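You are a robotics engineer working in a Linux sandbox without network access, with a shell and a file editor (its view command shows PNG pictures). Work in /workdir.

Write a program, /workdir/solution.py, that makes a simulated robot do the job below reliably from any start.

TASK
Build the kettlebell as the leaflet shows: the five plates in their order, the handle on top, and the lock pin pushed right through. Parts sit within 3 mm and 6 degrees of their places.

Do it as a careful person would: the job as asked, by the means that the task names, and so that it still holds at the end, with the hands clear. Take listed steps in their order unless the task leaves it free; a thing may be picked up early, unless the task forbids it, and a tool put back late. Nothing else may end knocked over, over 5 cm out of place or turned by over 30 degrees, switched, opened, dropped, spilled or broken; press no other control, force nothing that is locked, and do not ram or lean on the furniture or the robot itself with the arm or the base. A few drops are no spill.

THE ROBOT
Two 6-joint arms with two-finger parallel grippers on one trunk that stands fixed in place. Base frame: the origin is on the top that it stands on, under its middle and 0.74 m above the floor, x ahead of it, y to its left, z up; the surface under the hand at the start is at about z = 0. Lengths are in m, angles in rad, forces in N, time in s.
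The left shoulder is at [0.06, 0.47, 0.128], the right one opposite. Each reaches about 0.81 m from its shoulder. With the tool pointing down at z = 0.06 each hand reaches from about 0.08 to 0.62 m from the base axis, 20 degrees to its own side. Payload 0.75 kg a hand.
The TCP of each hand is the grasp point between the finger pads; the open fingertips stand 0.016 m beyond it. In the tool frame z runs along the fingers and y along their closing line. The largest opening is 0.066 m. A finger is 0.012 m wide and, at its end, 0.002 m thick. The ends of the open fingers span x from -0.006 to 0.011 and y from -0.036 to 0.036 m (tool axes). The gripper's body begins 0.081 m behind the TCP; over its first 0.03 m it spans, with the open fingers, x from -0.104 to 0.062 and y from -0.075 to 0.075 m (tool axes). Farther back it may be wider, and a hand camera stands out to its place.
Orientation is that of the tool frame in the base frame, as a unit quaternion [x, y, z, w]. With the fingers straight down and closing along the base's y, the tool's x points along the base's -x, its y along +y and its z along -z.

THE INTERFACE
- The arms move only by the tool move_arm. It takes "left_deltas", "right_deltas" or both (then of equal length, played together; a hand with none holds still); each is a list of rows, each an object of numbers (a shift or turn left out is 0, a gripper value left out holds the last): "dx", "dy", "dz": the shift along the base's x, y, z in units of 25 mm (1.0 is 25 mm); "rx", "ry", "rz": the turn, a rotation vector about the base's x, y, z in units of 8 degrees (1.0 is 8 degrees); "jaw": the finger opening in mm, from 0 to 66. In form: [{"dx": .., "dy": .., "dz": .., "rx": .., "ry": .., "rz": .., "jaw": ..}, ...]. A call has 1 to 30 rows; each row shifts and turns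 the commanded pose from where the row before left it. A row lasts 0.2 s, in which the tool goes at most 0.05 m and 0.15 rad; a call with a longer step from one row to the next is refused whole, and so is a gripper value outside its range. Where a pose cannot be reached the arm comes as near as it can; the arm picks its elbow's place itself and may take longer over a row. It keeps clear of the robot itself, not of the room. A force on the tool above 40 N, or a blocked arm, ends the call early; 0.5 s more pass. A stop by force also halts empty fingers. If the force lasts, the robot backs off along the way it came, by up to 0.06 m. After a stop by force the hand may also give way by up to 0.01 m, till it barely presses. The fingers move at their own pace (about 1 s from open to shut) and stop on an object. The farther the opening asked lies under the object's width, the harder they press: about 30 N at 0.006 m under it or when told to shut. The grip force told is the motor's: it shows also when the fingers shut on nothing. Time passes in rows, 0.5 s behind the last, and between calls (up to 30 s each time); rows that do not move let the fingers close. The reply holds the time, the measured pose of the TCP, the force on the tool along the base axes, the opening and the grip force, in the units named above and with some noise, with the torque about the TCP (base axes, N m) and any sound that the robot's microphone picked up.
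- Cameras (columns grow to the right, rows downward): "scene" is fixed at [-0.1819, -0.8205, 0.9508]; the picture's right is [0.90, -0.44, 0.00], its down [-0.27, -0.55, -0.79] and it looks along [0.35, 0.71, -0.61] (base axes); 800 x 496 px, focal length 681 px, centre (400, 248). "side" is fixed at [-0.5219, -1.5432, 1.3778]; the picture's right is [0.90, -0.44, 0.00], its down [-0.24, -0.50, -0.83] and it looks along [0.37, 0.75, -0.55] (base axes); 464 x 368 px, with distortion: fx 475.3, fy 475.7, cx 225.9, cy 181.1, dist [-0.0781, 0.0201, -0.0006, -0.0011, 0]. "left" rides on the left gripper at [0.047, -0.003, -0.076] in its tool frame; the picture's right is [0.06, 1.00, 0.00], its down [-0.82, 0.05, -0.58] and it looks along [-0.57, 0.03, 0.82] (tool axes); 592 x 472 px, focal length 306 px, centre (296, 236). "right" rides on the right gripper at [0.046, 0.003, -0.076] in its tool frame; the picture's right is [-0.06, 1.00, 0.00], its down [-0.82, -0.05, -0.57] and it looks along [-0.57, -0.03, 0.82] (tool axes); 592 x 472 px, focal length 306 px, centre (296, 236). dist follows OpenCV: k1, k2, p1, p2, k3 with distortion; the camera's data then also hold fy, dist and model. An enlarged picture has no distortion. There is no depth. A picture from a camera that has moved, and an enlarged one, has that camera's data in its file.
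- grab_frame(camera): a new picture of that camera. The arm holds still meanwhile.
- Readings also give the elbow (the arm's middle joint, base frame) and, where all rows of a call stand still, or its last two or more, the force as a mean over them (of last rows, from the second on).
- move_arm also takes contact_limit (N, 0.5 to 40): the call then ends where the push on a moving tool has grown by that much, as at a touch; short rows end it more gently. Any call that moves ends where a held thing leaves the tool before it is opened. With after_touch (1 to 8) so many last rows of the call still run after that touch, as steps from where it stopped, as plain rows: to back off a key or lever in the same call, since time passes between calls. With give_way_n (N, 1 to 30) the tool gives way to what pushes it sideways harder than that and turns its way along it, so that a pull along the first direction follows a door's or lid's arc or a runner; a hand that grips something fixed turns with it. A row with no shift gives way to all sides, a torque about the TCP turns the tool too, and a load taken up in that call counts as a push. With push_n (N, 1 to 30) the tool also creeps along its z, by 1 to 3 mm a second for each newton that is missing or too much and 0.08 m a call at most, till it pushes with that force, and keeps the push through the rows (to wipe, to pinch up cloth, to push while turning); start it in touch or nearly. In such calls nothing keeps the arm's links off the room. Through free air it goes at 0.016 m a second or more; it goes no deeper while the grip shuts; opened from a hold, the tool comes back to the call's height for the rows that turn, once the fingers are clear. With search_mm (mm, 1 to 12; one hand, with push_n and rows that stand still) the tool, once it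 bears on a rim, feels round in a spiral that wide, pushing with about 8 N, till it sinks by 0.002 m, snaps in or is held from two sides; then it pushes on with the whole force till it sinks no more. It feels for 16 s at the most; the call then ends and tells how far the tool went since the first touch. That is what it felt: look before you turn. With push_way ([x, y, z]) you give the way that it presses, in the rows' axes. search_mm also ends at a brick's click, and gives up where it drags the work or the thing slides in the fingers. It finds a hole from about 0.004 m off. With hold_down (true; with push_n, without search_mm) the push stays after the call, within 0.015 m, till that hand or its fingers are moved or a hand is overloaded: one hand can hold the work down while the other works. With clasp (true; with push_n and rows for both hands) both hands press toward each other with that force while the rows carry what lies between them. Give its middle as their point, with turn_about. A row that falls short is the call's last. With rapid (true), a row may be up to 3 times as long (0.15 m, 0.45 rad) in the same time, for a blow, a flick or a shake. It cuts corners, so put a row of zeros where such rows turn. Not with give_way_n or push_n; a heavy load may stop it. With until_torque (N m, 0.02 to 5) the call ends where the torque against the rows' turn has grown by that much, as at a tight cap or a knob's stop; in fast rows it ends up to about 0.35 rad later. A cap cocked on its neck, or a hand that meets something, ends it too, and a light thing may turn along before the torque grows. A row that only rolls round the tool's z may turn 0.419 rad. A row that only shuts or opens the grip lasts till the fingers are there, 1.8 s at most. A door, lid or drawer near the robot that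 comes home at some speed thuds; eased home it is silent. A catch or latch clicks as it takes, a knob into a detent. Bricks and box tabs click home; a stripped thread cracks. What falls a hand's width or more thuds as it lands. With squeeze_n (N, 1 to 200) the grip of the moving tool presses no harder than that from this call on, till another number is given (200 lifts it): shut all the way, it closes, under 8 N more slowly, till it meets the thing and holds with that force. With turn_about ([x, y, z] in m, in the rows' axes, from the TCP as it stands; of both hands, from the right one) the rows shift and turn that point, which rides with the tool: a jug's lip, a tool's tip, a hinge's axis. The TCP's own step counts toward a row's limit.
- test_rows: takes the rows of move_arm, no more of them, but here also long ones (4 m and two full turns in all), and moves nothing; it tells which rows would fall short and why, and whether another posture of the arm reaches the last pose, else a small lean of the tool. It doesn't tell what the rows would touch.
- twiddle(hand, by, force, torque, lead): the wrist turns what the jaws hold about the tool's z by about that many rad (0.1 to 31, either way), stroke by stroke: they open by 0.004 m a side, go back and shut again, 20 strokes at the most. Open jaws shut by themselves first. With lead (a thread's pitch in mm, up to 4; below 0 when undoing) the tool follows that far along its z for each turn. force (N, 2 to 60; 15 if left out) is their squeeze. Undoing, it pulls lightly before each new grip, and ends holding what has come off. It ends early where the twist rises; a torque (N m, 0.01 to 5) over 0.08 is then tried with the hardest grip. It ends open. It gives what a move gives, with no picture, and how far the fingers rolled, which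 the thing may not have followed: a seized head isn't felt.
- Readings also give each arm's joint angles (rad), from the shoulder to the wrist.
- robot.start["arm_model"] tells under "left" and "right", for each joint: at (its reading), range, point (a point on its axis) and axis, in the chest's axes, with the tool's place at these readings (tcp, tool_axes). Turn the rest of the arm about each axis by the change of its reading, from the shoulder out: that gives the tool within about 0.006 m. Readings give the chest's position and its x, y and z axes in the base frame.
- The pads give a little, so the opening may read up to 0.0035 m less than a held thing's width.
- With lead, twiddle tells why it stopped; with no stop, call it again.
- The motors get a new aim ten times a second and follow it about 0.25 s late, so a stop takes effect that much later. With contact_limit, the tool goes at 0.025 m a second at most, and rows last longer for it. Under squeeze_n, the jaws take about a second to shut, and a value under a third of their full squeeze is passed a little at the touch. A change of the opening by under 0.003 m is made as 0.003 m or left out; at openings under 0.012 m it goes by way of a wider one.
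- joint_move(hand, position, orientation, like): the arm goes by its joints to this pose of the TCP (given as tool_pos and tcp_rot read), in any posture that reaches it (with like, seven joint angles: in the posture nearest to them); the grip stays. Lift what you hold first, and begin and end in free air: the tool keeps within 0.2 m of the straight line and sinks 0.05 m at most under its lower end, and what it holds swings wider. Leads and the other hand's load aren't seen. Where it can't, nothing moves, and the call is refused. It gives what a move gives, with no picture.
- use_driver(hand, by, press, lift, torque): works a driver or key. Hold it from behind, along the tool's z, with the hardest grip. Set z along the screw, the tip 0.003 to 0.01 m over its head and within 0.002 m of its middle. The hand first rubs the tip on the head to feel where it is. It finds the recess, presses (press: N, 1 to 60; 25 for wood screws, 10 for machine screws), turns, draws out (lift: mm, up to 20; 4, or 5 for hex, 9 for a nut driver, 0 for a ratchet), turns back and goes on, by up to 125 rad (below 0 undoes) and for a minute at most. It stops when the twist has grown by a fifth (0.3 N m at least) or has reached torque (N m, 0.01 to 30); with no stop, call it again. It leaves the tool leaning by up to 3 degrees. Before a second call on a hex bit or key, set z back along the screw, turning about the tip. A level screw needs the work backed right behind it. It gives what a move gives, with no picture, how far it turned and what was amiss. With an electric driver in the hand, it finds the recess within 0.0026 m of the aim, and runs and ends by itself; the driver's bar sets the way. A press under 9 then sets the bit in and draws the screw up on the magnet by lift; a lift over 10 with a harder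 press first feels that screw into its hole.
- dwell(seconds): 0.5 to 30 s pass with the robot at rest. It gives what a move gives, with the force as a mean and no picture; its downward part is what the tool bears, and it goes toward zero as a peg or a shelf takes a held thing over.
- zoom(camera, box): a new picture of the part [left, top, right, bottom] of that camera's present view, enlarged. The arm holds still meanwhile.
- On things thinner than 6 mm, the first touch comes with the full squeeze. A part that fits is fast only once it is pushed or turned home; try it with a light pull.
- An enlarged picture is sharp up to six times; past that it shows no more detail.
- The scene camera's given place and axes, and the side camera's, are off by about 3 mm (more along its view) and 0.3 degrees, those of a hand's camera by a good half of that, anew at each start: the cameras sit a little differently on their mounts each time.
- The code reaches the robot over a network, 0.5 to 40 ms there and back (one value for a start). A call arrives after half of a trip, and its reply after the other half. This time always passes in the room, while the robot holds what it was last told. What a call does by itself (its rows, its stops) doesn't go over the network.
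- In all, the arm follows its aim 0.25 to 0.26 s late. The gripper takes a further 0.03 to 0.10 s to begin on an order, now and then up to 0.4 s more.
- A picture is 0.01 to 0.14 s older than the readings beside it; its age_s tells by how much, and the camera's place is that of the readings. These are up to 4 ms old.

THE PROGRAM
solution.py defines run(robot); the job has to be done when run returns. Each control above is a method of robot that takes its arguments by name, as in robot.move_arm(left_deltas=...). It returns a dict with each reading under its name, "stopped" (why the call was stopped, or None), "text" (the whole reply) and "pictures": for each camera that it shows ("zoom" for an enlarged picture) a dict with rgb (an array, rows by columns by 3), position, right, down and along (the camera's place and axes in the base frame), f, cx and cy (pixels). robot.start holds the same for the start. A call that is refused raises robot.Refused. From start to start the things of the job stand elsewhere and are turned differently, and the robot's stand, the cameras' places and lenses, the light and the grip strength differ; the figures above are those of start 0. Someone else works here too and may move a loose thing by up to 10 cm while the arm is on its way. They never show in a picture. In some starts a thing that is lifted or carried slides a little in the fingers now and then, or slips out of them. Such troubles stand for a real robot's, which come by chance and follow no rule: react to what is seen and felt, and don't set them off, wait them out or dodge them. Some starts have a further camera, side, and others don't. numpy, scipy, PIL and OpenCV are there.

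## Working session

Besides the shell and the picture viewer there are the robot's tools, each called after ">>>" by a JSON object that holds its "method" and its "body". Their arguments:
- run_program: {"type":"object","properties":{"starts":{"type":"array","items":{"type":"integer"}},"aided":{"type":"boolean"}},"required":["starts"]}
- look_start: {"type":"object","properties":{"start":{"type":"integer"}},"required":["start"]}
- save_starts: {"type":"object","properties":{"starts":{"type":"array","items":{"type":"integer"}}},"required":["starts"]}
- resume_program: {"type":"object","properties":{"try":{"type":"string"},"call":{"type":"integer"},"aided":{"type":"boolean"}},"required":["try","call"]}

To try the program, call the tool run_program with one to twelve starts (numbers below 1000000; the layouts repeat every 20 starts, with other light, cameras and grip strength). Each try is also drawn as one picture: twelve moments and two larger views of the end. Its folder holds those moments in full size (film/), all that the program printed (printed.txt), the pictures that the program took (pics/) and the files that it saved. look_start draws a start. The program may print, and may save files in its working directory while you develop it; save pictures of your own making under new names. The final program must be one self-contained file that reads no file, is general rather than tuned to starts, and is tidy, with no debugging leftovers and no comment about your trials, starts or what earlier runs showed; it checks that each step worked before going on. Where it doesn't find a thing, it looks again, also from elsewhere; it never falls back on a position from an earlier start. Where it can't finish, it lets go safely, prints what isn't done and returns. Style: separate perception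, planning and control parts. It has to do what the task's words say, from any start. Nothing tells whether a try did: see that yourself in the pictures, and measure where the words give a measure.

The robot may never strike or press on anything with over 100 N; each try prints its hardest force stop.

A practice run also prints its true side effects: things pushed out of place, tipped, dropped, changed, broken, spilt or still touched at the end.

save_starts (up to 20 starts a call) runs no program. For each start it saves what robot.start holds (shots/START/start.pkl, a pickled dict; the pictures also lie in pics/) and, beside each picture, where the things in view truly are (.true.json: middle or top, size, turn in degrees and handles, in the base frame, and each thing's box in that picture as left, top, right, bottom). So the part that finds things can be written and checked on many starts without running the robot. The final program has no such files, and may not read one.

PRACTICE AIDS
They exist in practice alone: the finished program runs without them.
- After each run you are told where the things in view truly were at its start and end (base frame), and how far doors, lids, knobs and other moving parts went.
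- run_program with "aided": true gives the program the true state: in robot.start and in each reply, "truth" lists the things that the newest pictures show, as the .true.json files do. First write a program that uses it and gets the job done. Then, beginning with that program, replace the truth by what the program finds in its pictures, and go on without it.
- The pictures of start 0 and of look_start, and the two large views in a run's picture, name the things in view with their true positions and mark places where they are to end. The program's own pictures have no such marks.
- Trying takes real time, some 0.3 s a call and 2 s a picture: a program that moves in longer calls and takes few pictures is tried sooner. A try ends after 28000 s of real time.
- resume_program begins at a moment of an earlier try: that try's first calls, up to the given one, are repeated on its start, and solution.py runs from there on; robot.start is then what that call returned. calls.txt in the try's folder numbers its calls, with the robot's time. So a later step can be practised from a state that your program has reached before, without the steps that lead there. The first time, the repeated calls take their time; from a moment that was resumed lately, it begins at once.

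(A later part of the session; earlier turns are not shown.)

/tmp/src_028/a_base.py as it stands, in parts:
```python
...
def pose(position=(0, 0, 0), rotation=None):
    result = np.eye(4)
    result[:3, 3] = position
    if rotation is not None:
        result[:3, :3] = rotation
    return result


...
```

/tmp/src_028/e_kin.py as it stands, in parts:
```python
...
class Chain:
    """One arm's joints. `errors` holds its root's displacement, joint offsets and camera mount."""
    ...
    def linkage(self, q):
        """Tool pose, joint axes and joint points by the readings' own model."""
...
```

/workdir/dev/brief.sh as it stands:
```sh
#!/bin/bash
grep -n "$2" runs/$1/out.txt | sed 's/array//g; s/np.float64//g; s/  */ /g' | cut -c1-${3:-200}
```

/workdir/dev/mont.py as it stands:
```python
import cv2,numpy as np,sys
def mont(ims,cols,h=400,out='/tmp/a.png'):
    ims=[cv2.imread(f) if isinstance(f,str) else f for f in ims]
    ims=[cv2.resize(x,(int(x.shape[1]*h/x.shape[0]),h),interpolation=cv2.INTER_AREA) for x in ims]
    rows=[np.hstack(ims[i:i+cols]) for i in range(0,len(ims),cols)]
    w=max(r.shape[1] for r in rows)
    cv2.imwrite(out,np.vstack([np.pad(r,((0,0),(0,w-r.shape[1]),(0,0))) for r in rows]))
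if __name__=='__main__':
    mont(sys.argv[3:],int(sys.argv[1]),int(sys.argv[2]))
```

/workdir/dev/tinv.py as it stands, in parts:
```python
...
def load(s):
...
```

>>> {"method": "run_program", "body": {"starts": [21,22,25,26,28,29,33,36]}}

```text
start 21: the program ran to its end; ended at 1718 s after 646 calls; force stops 0; side effects: none; picture: runs/028_start21/film.png
truly, at the start (base frame, m): teal weight plate middle [0.213, 0.098, 0.007], turned -65.0 degrees; yellow weight plate middle [0.348, -0.2, 0.007], turned 94.0 degrees; red weight plate middle [0.515, 0.216, 0.007], turned 89.0 degrees; yellow weight plate middle [0.374, 0.191, 0.007], turned -69.0 degrees; teal weight plate middle [0.198, -0.103, 0.007], turned 179.0 degrees; kettlebell handle middle [0.478, -0.337, 0.06], turned 92.0 degrees; lock pin middle [0.332, -0.35, 0.021], turned -90.0 degrees; kettlebell base middle [0.346, -0.02, 0.058], turned -90.0 degrees; leaflet middle [0.68, 0.057, 0.133], turned -94.0 degrees
truly, at the end (base frame, m): teal weight plate middle [0.346, -0.02, 0.029], turned -91.0 degrees; yellow weight plate middle [0.347, -0.02, 0.042], turned -90.0 degrees; red weight plate middle [0.347, -0.021, 0.055], turned 90.0 degrees; yellow weight plate middle [0.347, -0.021, 0.068], turned 90.0 degrees; teal weight plate middle [0.346, -0.02, 0.081], turned 90.0 degrees; kettlebell handle middle [0.347, -0.021, 0.147], turned 90.0 degrees; lock pin middle [0.335, -0.021, 0.101], turned -89.0 degrees
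Setback: the teal part isn't where it was.
FORCED DROP beside teal
Setback: the teal part slipped out of the right hand.
FORCED DROP beside yellow
Setback: the yellow part slipped out of the right hand.
Setback: the yellow part slipped out of the right hand.
FORCED DROP beside teal
Setback: the teal part slipped out of the left hand.
FORCED DROP beside handle
FORCED DROP travel pin
Setback: the pin part slipped out of the right hand.
Setback: the pin part isn't where it was.
Setback: the pin part isn't where it was.
Setback: the pin part isn't where it was.
The kettlebell is built.

start 22: the program ran to its end; ended at 306 s after 97 calls; force stops 0; side effects: none; picture: runs/028_start22/film.png
truly, at the start (base frame, m): teal weight plate middle [0.047, 0.135, 0.007], turned 100.0 degrees; yellow weight plate middle [0.303, -0.211, 0.007], turned -75.0 degrees; red weight plate middle [0.399, 0.073, 0.007], turned 100.0 degrees; yellow weight plate middle [0.303, 0.221, 0.007], turned -86.0 degrees; teal weight plate middle [0.177, -0.099, 0.007], turned 57.0 degrees; kettlebell handle middle [0.459, -0.111, 0.06], turned 59.0 degrees; lock pin middle [0.282, -0.35, 0.021], turned -90.0 degrees; kettlebell base middle [0.296, -0.02, 0.058], turned -90.0 degrees; leaflet middle [0.645, 0.04, 0.133], turned -90.0 degrees
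truly, at the end (base frame, m): teal weight plate middle [0.047, 0.135, 0.007], turned 100.0 degrees; yellow weight plate middle [0.303, -0.211, 0.007], turned -75.0 degrees; red weight plate middle [0.399, 0.073, 0.007], turned 100.0 degrees; yellow weight plate middle [0.303, 0.221, 0.007], turned -86.0 degrees; teal weight plate middle [0.499, 0.019, 0.007], turned 43.0 degrees; kettlebell handle middle [0.459, -0.111, 0.06], turned 59.0 degrees; lock pin middle [0.282, -0.35, 0.021], turned -90.0 degrees; kettlebell base middle [0.296, -0.02, 0.058], turned -90.0 degrees; leaflet middle [0.648, 0.04, 0.133], turned -90.0 degrees
FORCED DROP beside teal
Setback: the teal part slipped out of the right hand.
Setback: row 1 steps farther than a row can; nothing moved.
Setback: row 1 steps farther than a row can; nothing moved.
Setback: row 1 steps farther than a row can; nothing moved.
Setback: row 1 steps farther than a row can; nothing moved.
Setback: row 1 steps farther than a row can; nothing moved.
Setback: row 1 steps farther than a row can; nothing moved.
Setback: row 1 steps farther than a row can; nothing moved.
Setback: row 1 steps farther than a row can; nothing moved.
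Setback: row 1 steps farther than a row can; nothing moved.
Setback: row 1 steps farther than a row can; nothing moved.
Setback: row 1 steps farther than a row can; nothing moved.
Not done: row 1 steps farther than a row can; nothing moved. Parts still missing: teal, yellow, red, yellow, teal, handle, pin.
Setback: row 1 steps farther than a row can; nothing moved.
Setback: row 1 steps farther than a row can; nothing moved.
Setback: row 1 steps farther than a row can; nothing moved.
Setback: row 1 steps farther than a row can; nothing moved.
Setback: row 1 steps farther than a row can; nothing moved.
Setback: row 1 steps farther than a row can; nothing moved.
Setback: row 1 steps farther than a row can; nothing moved.
Setback: row 1 steps farther than a row can; nothing moved.
Setback: row 1 steps farther than a row can; nothing moved.
Setback: row 1 steps farther than a row can; nothing moved.
Setback: row 1 steps farther than a row can; nothing moved.
Setback: row 1 steps farther than a row can; nothing moved.
The hands aren't clear: row 1 steps farther than a row can; nothing moved.

start 25: the program ran to its end; ended at 1976 s after 716 calls; force stops 0; side effects: kb plate4 was dropped, not set down; kb plate2 was dropped, not set down; picture: runs/028_start25/film.png
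truly, at the start (base frame, m): teal weight plate middle [0.226, 0.264, 0.007], turned 117.0 degrees; yellow weight plate middle [0.264, -0.17, 0.007], turned 21.0 degrees; red weight plate middle [0.389, 0.098, 0.007], turned 82.0 degrees; yellow weight plate middle [0.376, 0.272, 0.007], turned -78.0 degrees; teal weight plate middle [0.116, 0.055, 0.007], turned -116.0 degrees; kettlebell handle middle [0.502, -0.188, 0.06], turned -13.0 degrees; lock pin middle [0.282, -0.25, 0.021], turned -90.0 degrees; kettlebell base middle [0.296, 0.08, 0.058], turned -90.0 degrees; leaflet middle [0.6, 0.199, 0.133], turned -90.0 degrees
truly, at the end (base frame, m): teal weight plate middle [0.295, 0.08, 0.081], turned 90.0 degrees; yellow weight plate middle [0.295, 0.08, 0.068], turned -90.0 degrees; red weight plate middle [0.296, 0.08, 0.055], turned 91.0 degrees; yellow weight plate middle [0.296, 0.08, 0.042], turned -90.0 degrees; teal weight plate middle [0.296, 0.079, 0.029], turned 89.0 degrees; kettlebell handle middle [0.296, 0.079, 0.147], turned 90.0 degrees; lock pin middle [0.285, 0.08, 0.101], turned -99.0 degrees; leaflet middle [0.6, 0.199, 0.133], turned -90.0 degrees; kettlebell base middle [0.295, 0.08, 0.058], turned -91.0 degrees
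FORCED DROP travel teal
Setback: the teal part slipped out of the left hand.
FORCED DROP beside red
Setback: the red part slipped out of the left hand.
FORCED DROP beside teal
Setback: the teal part slipped out of the left hand.
FORCED DROP beside handle
Setback: the handle part slipped out of the right hand.
Setback: the handle part isn't where it was.
Setback: the handle part isn't where it was.
Setback: the handle part isn't where it was.
FORCED DROP travel pin
Setback: the pin part slipped out of the right hand.
The kettlebell is built.

start 26: the program ran to its end; ended at 4129 s after 1117 calls; force stops 0; side effects: kb plate1 was dropped, not set down; kb handle was dropped, not set down; kb plate3 was dropped, not set down; picture: runs/028_start26/film.png
truly, at the start (base frame, m): teal weight plate middle [0.145, 0.083, 0.007], turned -13.0 degrees; yellow weight plate middle [0.3, -0.118, 0.007], turned -125.0 degrees; red weight plate middle [0.466, 0.195, 0.007], turned 87.0 degrees; yellow weight plate middle [0.329, 0.255, 0.007], turned 49.0 degrees; teal weight plate middle [0.117, -0.118, 0.007], turned 51.0 degrees; kettlebell handle middle [0.424, -0.128, 0.06], turned 94.0 degrees; lock pin middle [0.282, -0.3, 0.021], turned -90.0 degrees; kettlebell base middle [0.296, 0.03, 0.058], turned -90.0 degrees; leaflet middle [0.643, 0.119, 0.133], turned -87.0 degrees
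truly, at the end (base frame, m): teal weight plate middle [0.296, 0.029, 0.029], turned -90.0 degrees; yellow weight plate middle [0.296, 0.03, 0.068], turned 90.0 degrees; red weight plate middle [0.296, 0.03, 0.055], turned 90.0 degrees; yellow weight plate middle [0.296, 0.03, 0.042], turned 90.0 degrees; teal weight plate middle [0.296, 0.03, 0.081], turned -90.0 degrees; kettlebell handle middle [0.682, -0.151, 0.021], turned -180.0 degrees; lock pin middle [0.282, -0.3, 0.021], turned -90.0 degrees
FORCED DROP beside teal
Setback: the teal part slipped out of the left hand.
Setback: the yellow part slipped out of the left hand.
FORCED DROP travel yellow
Setback: the yellow part slipped out of the right hand.
FORCED DROP beside teal
Setback: the teal part slipped out of the right hand.
FORCED DROP beside handle
Setback: the handle part slipped out of the right hand.
Setback: the handle part doesn't get within reach of its seat.
Setback: the handle part doesn't get within reach of its seat.
Setback: the handle part doesn't get within reach of its seat.
Setback: the handle part doesn't get within reach of its seat.
Setback: the handle part doesn't get within reach of its seat.
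Setback: the handle part doesn't get within reach of its seat.
Setback: no hand can take the handle part as it lies.
Setback: no hand can take the handle part as it lies.
Setback: no hand can take the handle part as it lies.
Setback: no hand can take the handle part as it lies.
Setback: no hand can take the handle part as it lies.
Not done: no hand can take the handle part as it lies. Parts still missing: handle, pin.

start 28: the program ran to its end; ended at 3123 s after 1027 calls; force stops 0; side effects: none; picture: runs/028_start28/film.png
truly, at the start (base frame, m): teal weight plate middle [0.133, 0.197, 0.007], turned 25.0 degrees; yellow weight plate middle [0.26, -0.093, 0.007], turned -112.0 degrees; red weight plate middle [0.358, 0.207, 0.007], turned 165.0 degrees; yellow weight plate middle [0.28, 0.341, 0.007], turned 109.0 degrees; teal weight plate middle [0.13, -0.116, 0.007], turned 74.0 degrees; kettlebell handle middle [0.415, -0.127, 0.06], turned 171.0 degrees; lock pin middle [0.232, -0.25, 0.021], turned -90.0 degrees; kettlebell base middle [0.246, 0.08, 0.058], turned -90.0 degrees; leaflet middle [0.562, 0.187, 0.133], turned -89.0 degrees
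truly, at the end (base frame, m): teal weight plate middle [0.246, 0.08, 0.029], turned -90.0 degrees; yellow weight plate middle [0.246, 0.08, 0.068], turned 92.0 degrees; red weight plate middle [0.246, 0.08, 0.055], turned 90.0 degrees; yellow weight plate middle [0.246, 0.08, 0.042], turned 90.0 degrees; teal weight plate middle [0.246, 0.08, 0.081], turned -92.0 degrees; kettlebell handle middle [0.246, 0.08, 0.147], turned 91.0 degrees; lock pin middle [0.235, 0.08, 0.101], turned -91.0 degrees; leaflet middle [0.566, 0.188, 0.133], turned -88.0 degrees; kettlebell base middle [0.246, 0.08, 0.058], turned -90.0 degrees
FORCED DROP beside teal
Setback: the teal part slipped out of the left hand.
Setback: the red part isn't where it was.
FORCED DROP travel red
Setback: the red part slipped out of the left hand.
FORCED DROP beside teal
Setback: the teal part slipped out of the right hand.
FORCED DROP beside handle
Setback: the handle part slipped out of the right hand.
Setback: the handle part slipped out of the right hand.
Setback: the handle part doesn't get within reach of its seat.
Setback: the handle part isn't where it was.
Setback: the handle part isn't where it was.
Setback: the handle part isn't where it was.
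Setback: the handle part isn't where it was.
Setback: the handle part doesn't get within reach of its seat.
FORCED DROP beside pin
Setback: the pin part slipped out of the right hand.
The kettlebell is built.

start 29: the program ran to its end; ended at 2583 s after 904 calls; force stops 0; side effects: kb plate2 was dropped, not set down; kb handle was dropped, not set down; picture: runs/028_start29/film.png
truly, at the start (base frame, m): teal weight plate middle [0.095, 0.227, 0.007], turned 102.0 degrees; yellow weight plate middle [0.325, -0.065, 0.007], turned -96.0 degrees; red weight plate middle [0.467, 0.298, 0.007], turned -9.0 degrees; yellow weight plate middle [0.306, 0.368, 0.007], turned -98.0 degrees; teal weight plate middle [0.141, -0.041, 0.007], turned 146.0 degrees; kettlebell handle middle [0.487, -0.126, 0.06], turned 87.0 degrees; lock pin middle [0.332, -0.2, 0.021], turned -90.0 degrees; kettlebell base middle [0.346, 0.13, 0.058], turned -90.0 degrees; leaflet middle [0.663, 0.261, 0.133], turned -88.0 degrees
truly, at the end (base frame, m): teal weight plate middle [0.347, 0.13, 0.081], turned 90.0 degrees; yellow weight plate middle [0.347, 0.13, 0.068], turned -90.0 degrees; red weight plate middle [0.346, 0.13, 0.055], turned -89.0 degrees; yellow weight plate middle [0.346, 0.13, 0.042], turned -89.0 degrees; teal weight plate middle [0.346, 0.13, 0.029], turned 91.0 degrees; kettlebell handle middle [0.346, 0.131, 0.147], turned -91.0 degrees; lock pin middle [0.335, 0.131, 0.101], turned -89.0 degrees; kettlebell base middle [0.346, 0.13, 0.058], turned -90.0 degrees
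FORCED DROP beside teal
Setback: the teal part slipped out of the left hand.
Setback: the yellow part slipped out of the left hand.
FORCED DROP beside red
Setback: the red part slipped out of the left hand.
FORCED DROP beside yellow
Setback: the yellow part slipped out of the left hand.
Setback: no hand can take the yellow part as it lies.
FORCED DROP travel handle
Setback: the handle part slipped out of the right hand.
Setback: the handle part isn't where it was.
Setback: the handle part slipped out of the left hand.
Setback: the handle part isn't where it was.
FORCED DROP travel pin
Setback: the pin part slipped out of the right hand.
Setback: the pin part isn't where it was.
Setback: the pin part isn't where it was.
Setback: the pin part isn't where it was.
The kettlebell is built.

start 33: the program ran to its end; ended at 485 s after 153 calls; force stops 0; side effects: none; picture: runs/028_start33/film.png
truly, at the start (base frame, m): teal weight plate middle [0.052, 0.126, 0.007], turned -49.0 degrees; yellow weight plate middle [0.135, -0.045, 0.007], turned -156.0 degrees; red weight plate middle [0.399, 0.064, 0.007], turned -132.0 degrees; yellow weight plate middle [0.277, 0.254, 0.007], turned -128.0 degrees; teal weight plate middle [0.071, -0.184, 0.007], turned 86.0 degrees; kettlebell handle middle [0.37, -0.094, 0.06], turned 0.0 degrees; lock pin middle [0.232, -0.25, 0.021], turned -90.0 degrees; kettlebell base middle [0.246, 0.08, 0.058], turned -90.0 degrees; leaflet middle [0.595, 0.111, 0.133], turned -92.0 degrees
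truly, at the end (base frame, m): teal weight plate middle [0.368, 0.048, 0.02], turned -115.0 degrees; yellow weight plate middle [0.135, -0.045, 0.007], turned -156.0 degrees; red weight plate middle [0.399, 0.064, 0.007], turned -132.0 degrees; yellow weight plate middle [0.277, 0.254, 0.007], turned -128.0 degrees; teal weight plate middle [0.071, -0.184, 0.007], turned 86.0 degrees; kettlebell handle middle [0.37, -0.094, 0.06], turned 0.0 degrees; lock pin middle [0.232, -0.25, 0.021], turned -90.0 degrees; kettlebell base middle [0.246, 0.08, 0.058], turned -90.0 degrees; leaflet middle [0.595, 0.111, 0.133], turned -92.0 degrees
Setback: the teal part slipped out of the left hand.
Setback: the teal part slipped out of the left hand.
FORCED DROP beside teal
Setback: the teal part slipped out of the left hand.
Setback: row 1 steps farther than a row can; nothing moved.
Setback: row 1 steps farther than a row can; nothing moved.
Setback: row 1 steps farther than a row can; nothing moved.
Setback: row 1 steps farther than a row can; nothing moved.
Setback: row 1 steps farther than a row can; nothing moved.
Setback: row 1 steps farther than a row can; nothing moved.
Setback: row 1 steps farther than a row can; nothing moved.
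Setback: row 1 steps farther than a row can; nothing moved.
Setback: row 1 steps farther than a row can; nothing moved.
Not done: row 1 steps farther than a row can; nothing moved. Parts still missing: teal, yellow, red, yellow, teal, handle, pin.
Setback: row 1 steps farther than a row can; nothing moved.
Setback: row 1 steps farther than a row can; nothing moved.
Setback: row 1 steps farther than a row can; nothing moved.
Setback: row 1 steps farther than a row can; nothing moved.
Setback: row 1 steps farther than a row can; nothing moved.
Setback: row 1 steps farther than a row can; nothing moved.
Setback: row 1 steps farther than a row can; nothing moved.
Setback: row 1 steps farther than a row can; nothing moved.
Setback: row 1 steps farther than a row can; nothing moved.
Setback: row 1 steps farther than a row can; nothing moved.
Setback: row 1 steps farther than a row can; nothing moved.
Setback: row 1 steps farther than a row can; nothing moved.
The hands aren't clear: row 1 steps farther than a row can; nothing moved.

start 36: the program ran to its end; ended at 1677 s after 670 calls; force stops 0; side effects: kb handle was dropped, not set down; kb plate2 was dropped, not set down; picture: runs/028_start36/film.png
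truly, at the start (base frame, m): teal weight plate middle [0.141, 0.122, 0.007], turned 43.0 degrees; yellow weight plate middle [0.282, -0.053, 0.007], turned -93.0 degrees; red weight plate middle [0.476, 0.145, 0.007], turned -101.0 degrees; yellow weight plate middle [0.311, 0.332, 0.007], turned 113.0 degrees; teal weight plate middle [0.156, -0.034, 0.007], turned 125.0 degrees; kettlebell handle middle [0.434, -0.064, 0.06], turned 158.0 degrees; lock pin middle [0.282, -0.25, 0.021], turned -90.0 degrees; kettlebell base middle [0.296, 0.08, 0.058], turned -90.0 degrees; leaflet middle [0.634, 0.14, 0.133], turned -90.0 degrees
truly, at the end (base frame, m): teal weight plate middle [0.296, 0.08, 0.081], turned 90.0 degrees; yellow weight plate middle [0.297, 0.081, 0.068], turned -90.0 degrees; red weight plate middle [0.296, 0.08, 0.055], turned -90.0 degrees; yellow weight plate middle [0.296, 0.081, 0.042], turned 90.0 degrees; teal weight plate middle [0.296, 0.08, 0.029], turned 90.0 degrees; kettlebell handle middle [0.297, 0.079, 0.147], turned 91.0 degrees; lock pin middle [0.285, 0.079, 0.101], turned 89.0 degrees; kettlebell base middle [0.296, 0.08, 0.058], turned -90.0 degrees
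FORCED DROP beside yellow
Setback: the yellow part slipped out of the left hand.
Setback: the yellow part isn't where it was.
FORCED DROP travel red
Setback: the red part slipped out of the left hand.
FORCED DROP beside teal
Setback: the teal part slipped out of the left hand.
FORCED DROP beside handle
Setback: the handle part slipped out of the right hand.
FORCED DROP beside pin
Setback: the pin part slipped out of the right hand.
Setback: the pin part isn't where it was.
Setback: the pin part isn't where it was.
The kettlebell is built.
```

```bash
cd /workdir; P="SETBACK\|recover\|inspect [a-z]\|STEP\|plan \|FORCED\|STOP\|SEATED\|TEXT"; dev/brief.sh 028_start36 "$P" 210 | sed -n '/STEP 2/,/STEP 3/p'; echo; dev/brief.sh 028_start25 "$P" 210 | sed -n '/STEP 0/,/STEP 1/p;/STEP 2/,/STEP 3/p;/STEP 4/,/STEP 5/p'; echo;  dev/brief.sh 028_start26 "$P" 210 | sed -n '/STEP 1/,/STEP 2/p;/STEP 3/,/STEP 4/p'; echo; grep -h "FORCED\|TEXT" runs/026_start1[08]/out.txt | cut -c1-150
```

```text
364:STEP 2 red
365: plan left 0.49 source [ 472.7 148.9 0.3 -0. 0.3 -100.4] grasp [ -1.4 0. 19.7 0. 172. 0. ] seat [292.9 82.5 48. 0. 0. -89.9] pull False False
381:FORCED DROP travel red [383. 98.5 149.5 0.1 1. -95.5]
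382: TEXT ['heard: thud']
384:SETBACK: the red part slipped out of the left hand.
461: recover [292.9 82.5 0. 0. 0. 90.1] [(([384.5, 95.2, 0.2, 0.4, 0.2, 84. ]), (8.0))]
462: plan left 0.45 source [384.5 95.2 0.2 0.4 0.2 84. ] grasp [ 2.8 0. 20.2 -0. -164. -0. ] seat [292.9 82.5 48. 0. 0. 90.1] pull False False
517: SEATED red [-0.4 -0.1 0.2 0.1 -0. -0.1]
518:STEP 3 yellow

4:STEP 0 teal
5: plan left 0.4 source [ 109.8 63. 1. 1.2 0.3 -116. ] grasp [ -1.4 0. 19.7 0. 172. 0. ] seat [289.9 80.7 22. -0. -0. -90.3] pull False False
21:FORCED DROP travel teal [272.6 74.9 141.9 0.2 -0.2 -93.2]
23:SETBACK: the teal part slipped out of the left hand.
124: recover [289.9 80.7 0. 0. 0. 89.7] [(([219.8, 268.1, 0.3, 0.5, 0.3, 116.3]), (8.0)), (([174.7, 105.6, 0.3, -0.1, 0.3, 58.5]), (7.0))]
125: plan left 0.38 source [174.7 105.6 0.3 -0.1 0.3 58.5] grasp [ -1.4 0. 19.7 0. 172. 0. ] seat [289.9 80.7 22. -0. -0. -90.3] pull False False
180: SEATED teal [ 0.5 -0.5 0.1 0.2 -0.1 -0.1]
181:STEP 1 yellow
236:STEP 2 red
237: plan left 0.37 source [384.1 98.2 0.5 -0.5 0.9 -98.7] grasp [ -1.4 0. 19.7 0. 172. 0. ] seat [289.9 80.7 48. -0. -0. -90.3] pull False False
260:FORCED DROP beside red [337.6 56. 144.5 0.1 -0.6 -89.9]
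261: TEXT ['heard: thud']
263:SETBACK: the red part slipped out of the left hand.
340: recover [288.5 81.3 0. 0. 0. 89.3] [(([430.8, 45.9, 0.3, 0.6, 0.4, 73.8]), (10.0))]
342: inspect red [430.8 45.9 0.3 0.6 0.4 73.8] [(([427.8, 50.1, 0.5, 0.3, -0.4, 73.9]), (4.0))]
343: plan left 1.07 source [427.8 50.1 0.5 0.3 -0.4 73.9] grasp [ 5.3 0. 20. -0. -148. -0. ] seat [288.5 81.3 48. 0. 0. 89.3] pull False False
400: SEATED red [ 0.3 -0.5 0.5 0.1 -0.1 1.4]
401:STEP 3 yellow
455:STEP 4 teal
456: plan left 0.35 source [219.8 268.1 0.3 -0.3 0.4 -63.7] grasp [ 0. 0. 19. 0. 180. 0.] seat [288.5 81.3 74. -0. -0. -90.7] pull False False
472:FORCED DROP beside teal [ 322.2 3.5 181. -0.6 1.6 -102.1]
474:SETBACK: the teal part slipped out of the left hand.
521: recover [288.5 81.3 0. 0. 0. 89.3] [(([411.6, 45.4, 0.4, 0.7, 0.1, 46.8]), (10.0))]
523: inspect teal [411.6 45.4 0.4 0.7 0.1 46.8] [(([409.3, 48.6, 0.2, -0.1, -0.2, 47.1]), (4.0))]
524: plan left 0.55 source [ 409.3 48.6 0.2 0.3 -0.1 -132.9] grasp [ -1.4 0. 19.7 0. 172. 0. ] seat [288.5 81.3 74. -0. -0. -90.7] pull False False
577: SEATED teal [ 0.6 0. 0. 0.2 -0. -0. ]
578:STEP 5 handle

188:STEP 1 yellow
189: plan left 0.36 source [ 337. 250.7 0.1 0.1 0. -131.4] grasp [ -1.4 0. 19.7 0. 172. 0. ] seat [297. 26.3 35. -0. -0. -90.6] pull False False
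205: STOP left 457.3 stopped in row 20 (left hand): the held thing left the tool; the commanded pose is now the measured one [-2.3 1.5 -1.4] 0.0
206: TEXT ['heard: thud']
208:SETBACK: the yellow part slipped out of the left hand.
297: recover [297. 26.3 0. 0. 0. 89.4] [(([356.6, 167.7, 5.9, 11.7, 2.4, 32.3]), (6.0)), (([ 300.3, -122.2, 0.9, 0.8, -0.3, 54.6]), (5.0))]
298: plan left 0.38 source [ 356.6 167.7 5.9 -3.1 15.5 -146.9] grasp [ -1.4 0. 19.7 0. 172. 0. ] seat [297. 26.3 35. -0. -0. -90.6] pull False False
351: SEATED yellow [-0.3 -0.1 0.4 0.2 0.1 0. ]
352:STEP 2 red
408:STEP 3 yellow
409: plan right 0.47 source [ 300.3 -122.2 0.9 0.8 -0.3 54.6] grasp [ 2.8 0. 20.2 -0. -164. -0. ] seat [297. 26.3 61. -0. -0. -90.6] pull False False
425:FORCED DROP travel yellow [298.8 -64.7 160.2 -1.4 -11.7 -12.4]
427:SETBACK: the yellow part slipped out of the right hand.
492: recover [297. 26.3 0. 0. 0. 89.4] [(([ 276.9, -157.7, 0.3, 0.4, 0.1, 167. ]), (4.0))]
493: plan right 0.47 source [ 276.9 -157.7 0.3 0.4 0.1 167. ] grasp [ -2.8 0. 20.2 0. 164. 0. ] seat [297. 26.3 61. 0. 0. 89.4] pull False False
545: SEATED yellow [-0.6 1.7 0.8 0.1 0.5 0.4]
546:STEP 4 teal

FORCED DROP travel teal [294.5  30.8 135.   -0.1   0.6 -90.3]
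FORCED DROP travel yellow [319.6  89.3 146.4   0.1   1.2 -93.1]
FORCED DROP on handle [297.5  31.5  98.5  -0.3  -0.   90. ]
FORCED DROP travel pin [ 273.4 -292.5  112.1    3.9  -15.6   -1.2]
FORCED DROP travel teal [ 11.3 191.8 119.6   0.3  -0.2  24.3]
    TEXT ['heard: thud']
FORCED DROP above teal [297.4  83.7 124.1   0.3   0.  -89.1]
FORCED DROP on handle [297.8  82.8 103.1  -0.4   0.1  90.6]
FORCED DROP travel pin [ 277.3 -241.4  172.     0.4  -14.2   -0.1]
    TEXT ['heard: thud']
```

```bash
cd /workdir; dev/brief.sh 028_start22 "" 330 | grep -v "dump\|anchor\| sight " | sed -n '/FORCED/,$p' | head -20; tail -8 runs/028_start22/calls.txt; dev/brief.sh 028_start33 "" 330 | grep -v "dump\|anchor\| sight " | sed -n '/FORCED/,$p' | head -20
```

```text
22:FORCED DROP beside teal [339.9 15.9 173.5 -0.5 1.2 100.5]
23: TEXT ['heard: thud']
24: at [ 56.7 52.1 14.3 8.7 111.5 -38. ] to [ 58.9 26. 66.2 7.1 83. -28. ] n 32 [([ 15.1, -46.3, 97.5, -8.3, -58.6, 57.7]), ([ 15. , -46.6, 97. , -8.3, -57.8, 57.6]), ([ 15. , -47.5, 95.5, -8.3, -55.4, 57.5]), ([ 15. , -49. , 93. , -8.2, -51.4, 57.4]), ([ 15. , -51.1, 89.6, -8. , -45.9, 57.1])]
25:SETBACK: the teal part slipped out of the right hand.
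26:SETBACK: row 1 steps farther than a row can; nothing moved.
27:SETBACK: row 1 steps farther than a row can; nothing moved.
28:SETBACK: row 1 steps farther than a row can; nothing moved.
29:SETBACK: row 1 steps farther than a row can; nothing moved.
30:SETBACK: row 1 steps farther than a row can; nothing moved.
31:SETBACK: row 1 steps farther than a row can; nothing moved.
32:SETBACK: row 1 steps farther than a row can; nothing moved.
33:SETBACK: row 1 steps farther than a row can; nothing moved.
34:SETBACK: row 1 steps farther than a row can; nothing moved.
35:SETBACK: row 1 steps farther than a row can; nothing moved.
36:SETBACK: row 1 steps farther than a row can; nothing moved.
37:SETBACK: row 1 steps farther than a row can; nothing moved.
38:SETBACK: row 1 steps farther than a row can; nothing moved.
39:SETBACK: row 1 steps farther than a row can; nothing moved.
40:SETBACK: row 1 steps farther than a row can; nothing moved.
41:SETBACK: row 1 steps farther than a row can; nothing moved.
67 264.0 s grab_frame
68 272.1 s move_arm
69 273.3 s move_arm
70 274.2 s move_arm
71 275.8 s move_arm
72 277.1 s move_arm
73 279.7 s move_arm
74 282.2 s move_arm
262:FORCED DROP beside teal [ 369.1 30.9 201.9 1.2 2.2 -117. ]
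263: TEXT ['heard: thud']
264: at [ 53.2 48.5 13.7 4.5 114.4 -66. ] to [ 64.2 10.2 90.8 1.3 70.8 -32.1] n 33 [([ 43.7, -45.4, 104. , -13.8, -62.8, 109.2]), ([ 43.7, -45.7, 103.5, -13.7, -62.1, 109.1]), ([ 43.8, -46.5, 102.1, -13.6, -59.8, 108.8]), ([ 43.8, -47.9, 100. , -13.4, -56.3, 108.3]), ([ 43.8, -49.8, 97. , -13.1, -51.5, 107.7])]
265:SETBACK: the teal part slipped out of the left hand.
266:SETBACK: row 1 steps farther than a row can; nothing moved.
267:SETBACK: row 1 steps farther than a row can; nothing moved.
268:SETBACK: row 1 steps farther than a row can; nothing moved.
269:SETBACK: row 1 steps farther than a row can; nothing moved.
270:SETBACK: row 1 steps farther than a row can; nothing moved.
271:SETBACK: row 1 steps farther than a row can; nothing moved.
272:SETBACK: row 1 steps farther than a row can; nothing moved.
273:SETBACK: row 1 steps farther than a row can; nothing moved.
274:SETBACK: row 1 steps farther than a row can; nothing moved.
275:SETBACK: row 1 steps farther than a row can; nothing moved.
276:SETBACK: row 1 steps farther than a row can; nothing moved.
277:SETBACK: row 1 steps farther than a row can; nothing moved.
278:SETBACK: row 1 steps farther than a row can; nothing moved.
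279:SETBACK: row 1 steps farther than a row can; nothing moved.
280:SETBACK: row 1 steps farther than a row can; nothing moved.
281:SETBACK: row 1 steps farther than a row can; nothing moved.
```

```bash
cd /workdir; cat > /tmp/d4.py <<'EOF'
exec(open('/workdir/dev/lib.py').read())
import re
st=pickle.load(open('shots/0/start.pkl','rb')); chains={h:Chain(st['arm_model'][h],pose(st['chest position'])) for h in('left','right')}
for f in sorted(glob.glob('runs/02[4-8]_*/out.txt')):
    L=open(f).read().split('\n')
    for i,l in enumerate(L):
        if 'left the tool' in l:
            h=l.split()[1]; at=next(x for x in L[i:i+4] if ' at [' in x); q=np.array(re.search(r'at \[(.*?)\]',at).group(1).split(),float)/57.3
            sb=next((x for x in L[i:i+5] if 'SETBACK' in x),'')
            print(f[5:-8],'REAL',l.split('row')[1][:3],sb[13:20],(chains[h].linkage(q)[0][:3,3]*1000).round(0),'thud' if 'thud' in L[i+1] else '', 'n',re.search(r' n (\d+)',at).group(1))
        if l.startswith('FORCED') and ('pin' not in l): print(f[5:-8],'     ',l[12:].split('[')[0],np.array(l.split('[')[1].rstrip(']').split(),float)[:3].round(0),'thud' if 'thud' in L[i+1]+L[i+2] else '')
EOF
python3 /tmp/d4.py
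```

```text
025_start12 REAL  8  yellow  [347. 127. 172.]  n 8
025_start12 REAL  5  red par [489. 354.  65.]  n 5
025_start12 REAL  5  red par [486. 357.  64.]  n 5
025_start12 REAL  21 yellow  [396. 140. 172.]  n 31
025_start12 REAL  9  teal pa [265. 307. 128.]  n 34
026_start10       travel teal  [294.  31. 135.] 
026_start10       travel yellow  [320.  89. 146.] 
026_start10       on handle  [298.  32.  98.] 
026_start13       on red  [241.  79. 104.] 
026_start13       travel yellow  [179.  -7. 150.] 
026_start13       travel handle  [324. -62. 151.] thud
026_start16       on yellow  [293.  83. 105.] 
026_start16       above teal  [293.  83. 123.] 
026_start16       travel handle  [339.  64. 170.] thud
026_start18       travel teal  [ 11. 192. 120.] thud
026_start18       above teal  [297.  84. 124.] 
026_start18       on handle  [298.  83. 103.] 
027_start101 REAL  5  teal pa [ 198. -103.   66.]  n 5
027_start108 REAL  13 teal pa [199. 247. 175.] thud n 34
027_start108 REAL  5  yellow  [279. 342.  67.]  n 5
027_start114 REAL  5  teal pa [133. 235.  65.]  n 5
027_start114 REAL  5  yellow  [ 481. -107.   71.]  n 5
027_start114 REAL  6  yellow  [ 472. -112.   99.]  n 73
027_start114 REAL  5  yellow  [ 472. -106.   71.]  n 5
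028_start21       beside teal  [373.  17. 159.] 
028_start21       beside yellow  [325.  16. 115.] 
028_start21 REAL  8  yellow  [218.  25. 163.]  n 19
028_start21       beside teal  [286. -42. 145.] thud
028_start21       beside handle  [341. -32. 120.] 
028_start22       beside teal  [340.  16. 174.] thud
028_start25       travel teal  [273.  75. 142.] 
028_start25       beside red  [338.  56. 144.] thud
028_start25       beside teal  [322.   4. 181.] 
028_start25       beside handle  [298.  56. 146.] thud
028_start26       beside teal  [273.  52. 134.] 
028_start26 REAL  20 yellow  [346. 157. 171.] thud n 36
028_start26       travel yellow  [299. -65. 160.] 
028_start26       beside teal  [299.  26. 133.] 
028_start26       beside handle  [339.  45. 141.] 
028_start28       beside teal  [278.  73. 127.] 
028_start28       travel red  [254.  90. 140.] 
028_start28       beside teal  [268. 113. 137.] 
028_start28       beside handle  [272.  43. 147.] 
028_start28 REAL  5  handle  [416.  22.  73.]  n 5
028_start29       beside teal  [330.  68. 128.] 
028_start29 REAL  11 yellow  [308. 363. 142.]  n 39
028_start29       beside red  [320. 113. 136.] 
028_start29       beside yellow  [375.  74. 156.] 
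028_start29       travel handle  [467. -75. 143.] thud
028_start29 REAL  9  handle  [279. -39. 149.]  n 63
028_start33 REAL  5  teal pa [ 48. 119.  62.]  n 5
028_start33 REAL  13 teal pa [ 54. 113. 173.] thud n 33
028_start33       beside teal  [369.  31. 202.] thud
028_start36       beside yellow  [290.  16. 126.] 
028_start36       travel red  [383.  98. 150.] thud
028_start36       beside teal  [333. 131. 133.] 
028_start36       beside handle  [262.  69. 144.] 
```

```bash
cd /workdir; dev/brief.sh 028_start26 "" 300 | sed -n '188,208p' | grep -v dump; for s in 21 25 26 28 29 36; do echo $s $(grep -c "  grip " runs/028_start$s/out.txt) $(grep -c "left the tool" runs/028_start$s/out.txt); done; dev/brief.sh 028_start26 "gauge" 100 | awk '{n=split($0,a,/[][ ]+/); m=0; for(i=3;i<=5;i++){v=a[i]<0?-a[i]:a[i]; if(v>m)m=v}; r=0; for(i=6;i<=8;i++){v=a[i]<0?-a[i]:a[i]; if(v>r)r=v}; if(m<2.5&&r<4)next; print}'
```

```text
188:STEP 1 yellow
189: plan left 0.36 source [ 337. 250.7 0.1 0.1 0. -131.4] grasp [ -1.4 0. 19.7 0. 172. 0. ] seat [297. 26.3 35. -0. -0. -90.6] pull False False
191: hover (([-3.8, -0.5, 1.1, 0.3, -0.1, 0. ]), 1.0, 129)
192: down 45 [-1.3 0.5 0. -0.2 -0.3 -0.2] [ 1.8 -0.4 3. ]
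193: down 28 [-5.4 1.6 -3.4 0.9 1. -0.1] [-0.4 0.6 2.2]
195: hover (([-0.3, 0.3, 0.5, 0.1, 0.1, 0.1]), 1.0, 163)
196: down 14 [ 2. -1.2 1.4 -0.2 -0.3 0. ] [ 1.9 -0.3 2.9]
197: down 5 [-0.6 0.6 -0.9 -0. -0.2 0.3] [ 1.8 -0.3 3.4]
198: down 0 [ 0.3 -0.9 -0.5 -0.1 0.3 -0.2] [-3.8 2.6 0.6]
200: hover (([ 0.6, 0.1, 0.1, -0.2, -0.1, -0.2]), 1.0, 198)
201: grip 0.0558 [-3.6 2.9 0.3]
203: sight yellow 1.00 160 [ 0.9 -1.2 -0.1 -0. 0.1 -0.1] sd [1. 1. 1. 0.4 0.4 0.3]
204: gauge [ 0.9 -1.2 -0.1 -0. 0.1 -0.1]
205: STOP left 457.3 stopped in row 20 (left hand): the held thing left the tool; the commanded pose is now the measured one [-2.3 1.5 -1.4] 0.0
206: TEXT ['heard: thud']
207: at [ 46.1 13.2 83.8 3.2 83.1 -66.7] to [ 60.5 25.2 68. 1.3 82.1 -29.5] n 36 [([-13.3, -6.5, 28.3, 2.7, -20.9, -35.1]), ([-13.4, -6.8, 27.9, 2.6, -20.2, -35. ]), ([-13.4, -7.5, 26.6, 2.5, -18.1, -34.7]), ([-13.5, -8.8, 24.3, 2.4, -14.6, -34.2]), ([-13.5, -10.5, 21.4, 2.1, -10. , -33.5])]
208:SETBACK: the yellow part slipped out of the left hand.
21 13 1
25 13 0
26 9 1
28 14 1
29 15 2
36 12 0
375: gauge [-0.3 -0. -3.7 0.4 0.1 0.3]
```

```bash
cd /workdir; P="SETBACK\|recover\|inspect [a-z]\|STEP\|plan \|FORCED\|STOP\|SEATED\|hover None"; dev/brief.sh 028_start26 "$P" 200 | sed -n '/STEP 5/,$p' | head -64
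```

```text
618:STEP 5 handle
619: plan right 0.55 source [ 424.6 -131.2 0.1 0.1 0.2 93.6] grasp [ -2.5 0. 109.3 0. 150. 0. ] seat [297. 26.3 87. 0. 0. 89.4] pull False False
642:FORCED DROP beside handle [339.2 45.2 141.3 1.3 -1. 89.5]
644:SETBACK: the handle part slipped out of the right hand.
679: recover [297. 26.3 0. 0. 0. 89.4] [(([ 548. , -585.4, 58.2, 105.6, -44.7, -48.1]), (63.0))]
681: inspect handle [ 548. -585.4 58.2 105.6 -44.7 -48.1] []
685: inspect handle [433.6 57.8 51.2 78.4 79.1 63.7] [(([452.7, 74.4, 32.8, 77.9, 76.5, 62.8]), (5.0))]
686: plan right 1.74 source [452.7 74.4 32.8 77.9 76.5 62.8] grasp [-59.6 34.1 34.5 50.6 -74.4 149. ] seat None pull [-35. 60.6 0. ] True
699: inspect handle [417.7 135.1 32.8 77.9 76.5 62.8] [(([455. , 140.5, 33.4, 92.8, 48. , 39.6]), (5.0))]
700: plan left 1.45 source [455. 140.5 33.4 92.8 48. 39.6] grasp [ 64.5 3.7 -0.7 47.6 -4.9 -15.8] seat None pull [-35. -60.6 0. ] True
713: inspect handle [420. 79.9 33.4 92.8 48. 39.6] [(([438.8, 71.7, 33.5, 82.6, 69. , 55.9]), (4.0))]
714: plan left 1.43 source [438.8 71.7 33.5 82.6 69. 55.9] grasp [ 64.8 19.1 24.8 50.6 -24.8 -0.5] seat None pull [-15. -26. 0.] True
727: inspect handle [423.8 45.7 33.5 82.6 69. 55.9] [(([438. , 40.5, 33.5, 78.6, 76.1, 62. ]), (5.0))]
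728: plan right 1.47 source [438. 40.5 33.5 78.6 76.1 62. ] grasp [ -65.4 18.6 22.1 -34.6 74.6 -157.4] seat None pull [-12.9 48.3 0. ] True
741: inspect handle [425.1 88.8 33.5 78.6 76.1 62. ] [(([450.5, 92.3, 32.9, 86.9, 61. , 50.3]), (4.0))]
742: plan left 1.68 source [450.5 92.3 32.9 86.9 61. 50.3] grasp [ 65.7 19.2 14.1 49.7 -17.6 -6.6] seat None pull [-35. -60.6 0. ] True
754:SETBACK: the handle part doesn't get within reach of its seat.
789: recover [297. 26.3 0. 0. 0. 89.4] [(([415.5, 31.6, 32.9, 86.9, 61. , 50.3]), (inf))]
791: inspect handle [415.5 31.6 32.9 86.9 61. 50.3] [(([434.6, 19.4, 33.1, 75.9, 79.7, 65.1]), (4.0))]
792: plan left 1.48 source [434.6 19.4 33.1 75.9 79.7 65.1] grasp [ 68.1 12.1 14.8 78. -22.5 -14.9] seat None pull [ -0. -30. 0.] True
805: inspect handle [434.6 -10.6 33.1 75.9 79.7 65.1] [(([445.9, -6.6, 33.6, 74.8, 82. , 67.2]), (4.0))]
806: plan left 1.52 source [445.9 -6.6 33.6 74.8 82. 67.2] grasp [ 64.6 20.7 25.6 50.3 -26.1 -0.4] seat None pull [ -7.8 -29. 0. ] True
819: inspect handle [438.2 -35.5 33.6 74.8 82. 67.2] [(([451.8, -32.9, 33.9, 71.6, 86.6, 70.9]), (4.0))]
820: plan right 1.63 source [451.8 -32.9 33.9 71.6 86.6 70.9] grasp [ -65. 19.8 24.1 -36.9 75.4 -158.3] seat None pull [-25. 43.3 0. ] True
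833: inspect handle [426.8 10.4 33.9 71.6 86.6 70.9] [(([452. , 19. , 33.1, 81.6, 70.6, 57.6]), (5.0))]
834: plan left 1.61 source [452. 19. 33.1 81.6 70.6 57.6] grasp [ 64.2 21.1 26.8 50.8 -26.6 0.6] seat None pull [-25. -43.3 0. ] True
847: inspect handle [427. -24.3 33.1 81.6 70.6 57.6] [(([447.9, -32.6, 33.6, 74.1, 83. , 67.8]), (5.0))]
848: plan left 1.63 source [447.9 -32.6 33.6 74.1 83. 67.8] grasp [ 64.3 26.9 25.7 50.4 -27. 0.5] seat None pull [-12.9 -48.3 0. ] True
860:SETBACK: the handle part doesn't get within reach of its seat.
895: recover [297. 26.3 0. 0. 0. 89.4] [(([435. , -80.8, 33.6, 74.1, 83. , 67.8]), (inf))]
897: inspect handle [435. -80.8 33.6 74.1 83. 67.8] [(([450.9, -81.5, 33.9, 61. , 99. , 80.9]), (5.0))]
898: plan right 1.45 source [450.9 -81.5 33.9 61. 99. 80.9] grasp [ -65.3 9.3 7.5 -16.4 69.7 -154. ] seat None pull [-25. 43.3 0. ] True
911: inspect handle [425.9 -38.2 33.9 61. 99. 80.9] [(([447.3, -27.6, 32.5, 73.3, 82.6, 67.9]), (4.0))]
912: plan left 1.63 source [447.3 -27.6 32.5 73.3 82.6 67.9] grasp [ 64.1 27. 25.9 51.1 -26.8 0.6] seat None pull [-12.9 -48.3 0. ] True
925: inspect handle [434.4 -75.9 32.5 73.3 82.6 67.9] []
929: inspect handle [477.1 -64.4 15.3 26.9 -20.1 -60.8] [(([451.5, -78.7, 33.9, 59.7, 100.2, 81.4]), (4.0))]
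930: plan right 1.46 source [451.5 -78.7 33.9 59.7 100.2 81.4] grasp [ -65.1 8.6 5.9 -14.9 68.9 -153.3] seat None pull [-25. 43.3 0. ] True
943: inspect handle [426.5 -35.4 33.9 59.7 100.2 81.4] [(([445.8, -22.9, 32.3, 73.5, 82.3, 67.9]), (4.0))]
944: plan left 1.48 source [445.8 -22.9 32.3 73.5 82.3 67.9] grasp [ 64.2 21. 26.9 51.2 -26.7 0.3] seat None pull [ -7.8 -29. 0. ] True
957: inspect handle [438.1 -51.9 32.3 73.5 82.3 67.9] [(([457. , -52. , 51. , 75.3, 97.4, 67.3]), (4.0))]
958: plan right 1.85 source [457. -52. 51. 75.3 97.4 67.3] grasp [ -66.2 16.7 17.7 -31.9 61.4 -164.9] seat None pull [-25. 43.3 0. ] True
961:SETBACK: the handle part doesn't get within reach of its seat.
996: recover [297. 26.3 0. 0. 0. 89.4] [(([452.7, -51.6, 31.6, 68.7, 90.2, 74.4]), (0.0))]
997: plan right 1.59 source [452.7 -51.6 31.6 68.7 90.2 74.4] grasp [ -65.7 19.5 18.5 -30.1 74.2 -157.4] seat None pull [-25. 43.3 0. ] True
1010: inspect handle [427.7 -8.3 31.6 68.7 90.2 74.4] [(([449.2, 1.9, 33.5, 81. , 72.5, 59.1]), (5.0))]
1011: plan left 1.52 source [449.2 1.9 33.5 81. 72.5 59.1] grasp [ 65.6 12.1 13.4 49.2 -16.2 -7.3] seat None pull [-18.1 -67.6 0. ] True
1024: inspect handle [431.1 -65.7 33.5 81. 72.5 59.1] [(([453.3, -67.5, 33.8, 71.5, 86.6, 70.7]), (5.0))]
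1025: plan right 1.61 source [453.3 -67.5 33.8 71.5 86.6 70.7] grasp [ -65. 19.8 24.2 -37.1 75.3 -158.2] seat None pull [-25. 43.3 0. ] True
1038: inspect handle [428.3 -24.2 33.8 71.5 86.6 70.7] [(([453.7, -12. , 33.8, 82.5, 70.4, 57.6]), (5.0))]
1039: plan left 1.54 source [453.7 -12. 33.8 82.5 70.4 57.6] grasp [ 64.4 20.9 26.3 50.2 -26.7 0.1] seat None pull [-25. -43.3 0. ] True
1052: inspect handle [428.7 -55.3 33.8 82.5 70.4 57.6] [(([449.4, -62.1, 33.7, 74.4, 82.6, 67.4]), (4.0))]
1053: plan left 1.41 source [449.4 -62.1 33.7 74.4 82.6 67.4] grasp [ 64.4 20.9 26.3 50.3 -26.5 0.2] seat None pull [ -7.8 -29. 0. ] True
1065:SETBACK: the handle part doesn't get within reach of its seat.
1100: recover [297. 26.3 0. 0. 0. 89.4] [(([441.7, -91.1, 33.7, 74.4, 82.6, 67.4]), (inf))]
1102: inspect handle [441.7 -91.1 33.7 74.4 82.6 67.4] [(([455.6, -92.2, 34. , 69.3, 89.6, 72.9]), (4.0))]
1103: plan right 1.55 source [455.6 -92.2 34. 69.3 89.6 72.9] grasp [ -65.6 18.3 20.2 -32.3 73.9 -157.5] seat None pull [-25. 43.3 0. ] True
1116: inspect handle [430.6 -48.9 34. 69.3 89.6 72.9] [(([449.3, -39.9, 32.5, 79.7, 73.5, 61.1]), (5.0))]
1117: plan left 1.5 source [449.3 -39.9 32.5 79.7 73.5 61.1] grasp [ 65.7 19.2 14.6 50.1 -18. -6.5] seat None pull [-12.9 -48.3 0. ] True
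1130: inspect handle [436.3 -88.2 32.5 79.7 73.5 61.1] [(([452.9, -89.3, 34.1, 72. , 86.3, 70.4]), (4.0))]
1131: plan right 1.58 source [452.9 -89.3 34.1 72. 86.3 70.4] grasp [ -64.8 20. 24.7 -37.7 75.4 -158.6] seat None pull [-25. 43.3 0. ] True
1144: inspect handle [427.9 -46. 34.1 72. 86.3 70.4] [(([450.9, -35.7, 32.2, 81.8, 68.9, 57.2]), (4.0))]
1145: plan left 1.43 source [450.9 -35.7 32.2 81.8 68.9 57.2] grasp [ 65.5 9.8 10.1 49.9 -13.1 -9.5] seat None pull [-18.1 -67.6 0. ] True
1158: inspect handle [ 432.8 -103.3 32.2 81.8 68.9 57.2] [(([ 456.4, -109.2, 34.1, 73.2, 84.7, 68.9]), (4.0))]
1159: plan right 1.56 source [ 456.4 -109.2 34.1 73.2 84.7 68.9] grasp [ 64.2 3.3 -2.5 47. -3.7 -16.5] seat None pull [ 23.3 -86.9 0. ] True
```

```bash
cd /workdir; ls; ls dev src; wc -l src/*.py; cat dev/build.py
```

```text
dev
pics
runs
shots
solution.py
src
start0
dev:
brief.sh
build.py
camfit.py
cmps.py
drops.py
dump.py
ed.py
fit0.py
good_021.py
kin.py
lagtest.py
lib.py
mont.py
probe_head.py
shapefit.py
t.py
t2.py
t3.py
t4.py
t5.py
t6.py
t7.py
t8.py
tins.py
tinv.py
tplan.py
tseat.py
tsight.py
x1.py
x10.py
x2.py
x3.py
x4.py
x5.py
x6.py
x7.py
x8.py
x9.py

src:
a_base.py
b_shapes.py
c_track.py
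d_find.py
e_kin.py
f_plan.py
g_arm.py
h_bench.py
i_job.py
    91 src/a_base.py
   203 src/b_shapes.py
   195 src/c_track.py
   371 src/d_find.py
   152 src/e_kin.py
   468 src/f_plan.py
   140 src/g_arm.py
   246 src/h_bench.py
   287 src/i_job.py
  2153 total
import glob,sys
extra=sys.argv[1:]
s=''.join(open(f).read() for f in sorted(glob.glob('/workdir/src/*.py'))).rstrip('\n')+'\n'
for f in extra: s+='\n\n'+open(f).read()
open('/workdir/solution.py','w').write(s)
```

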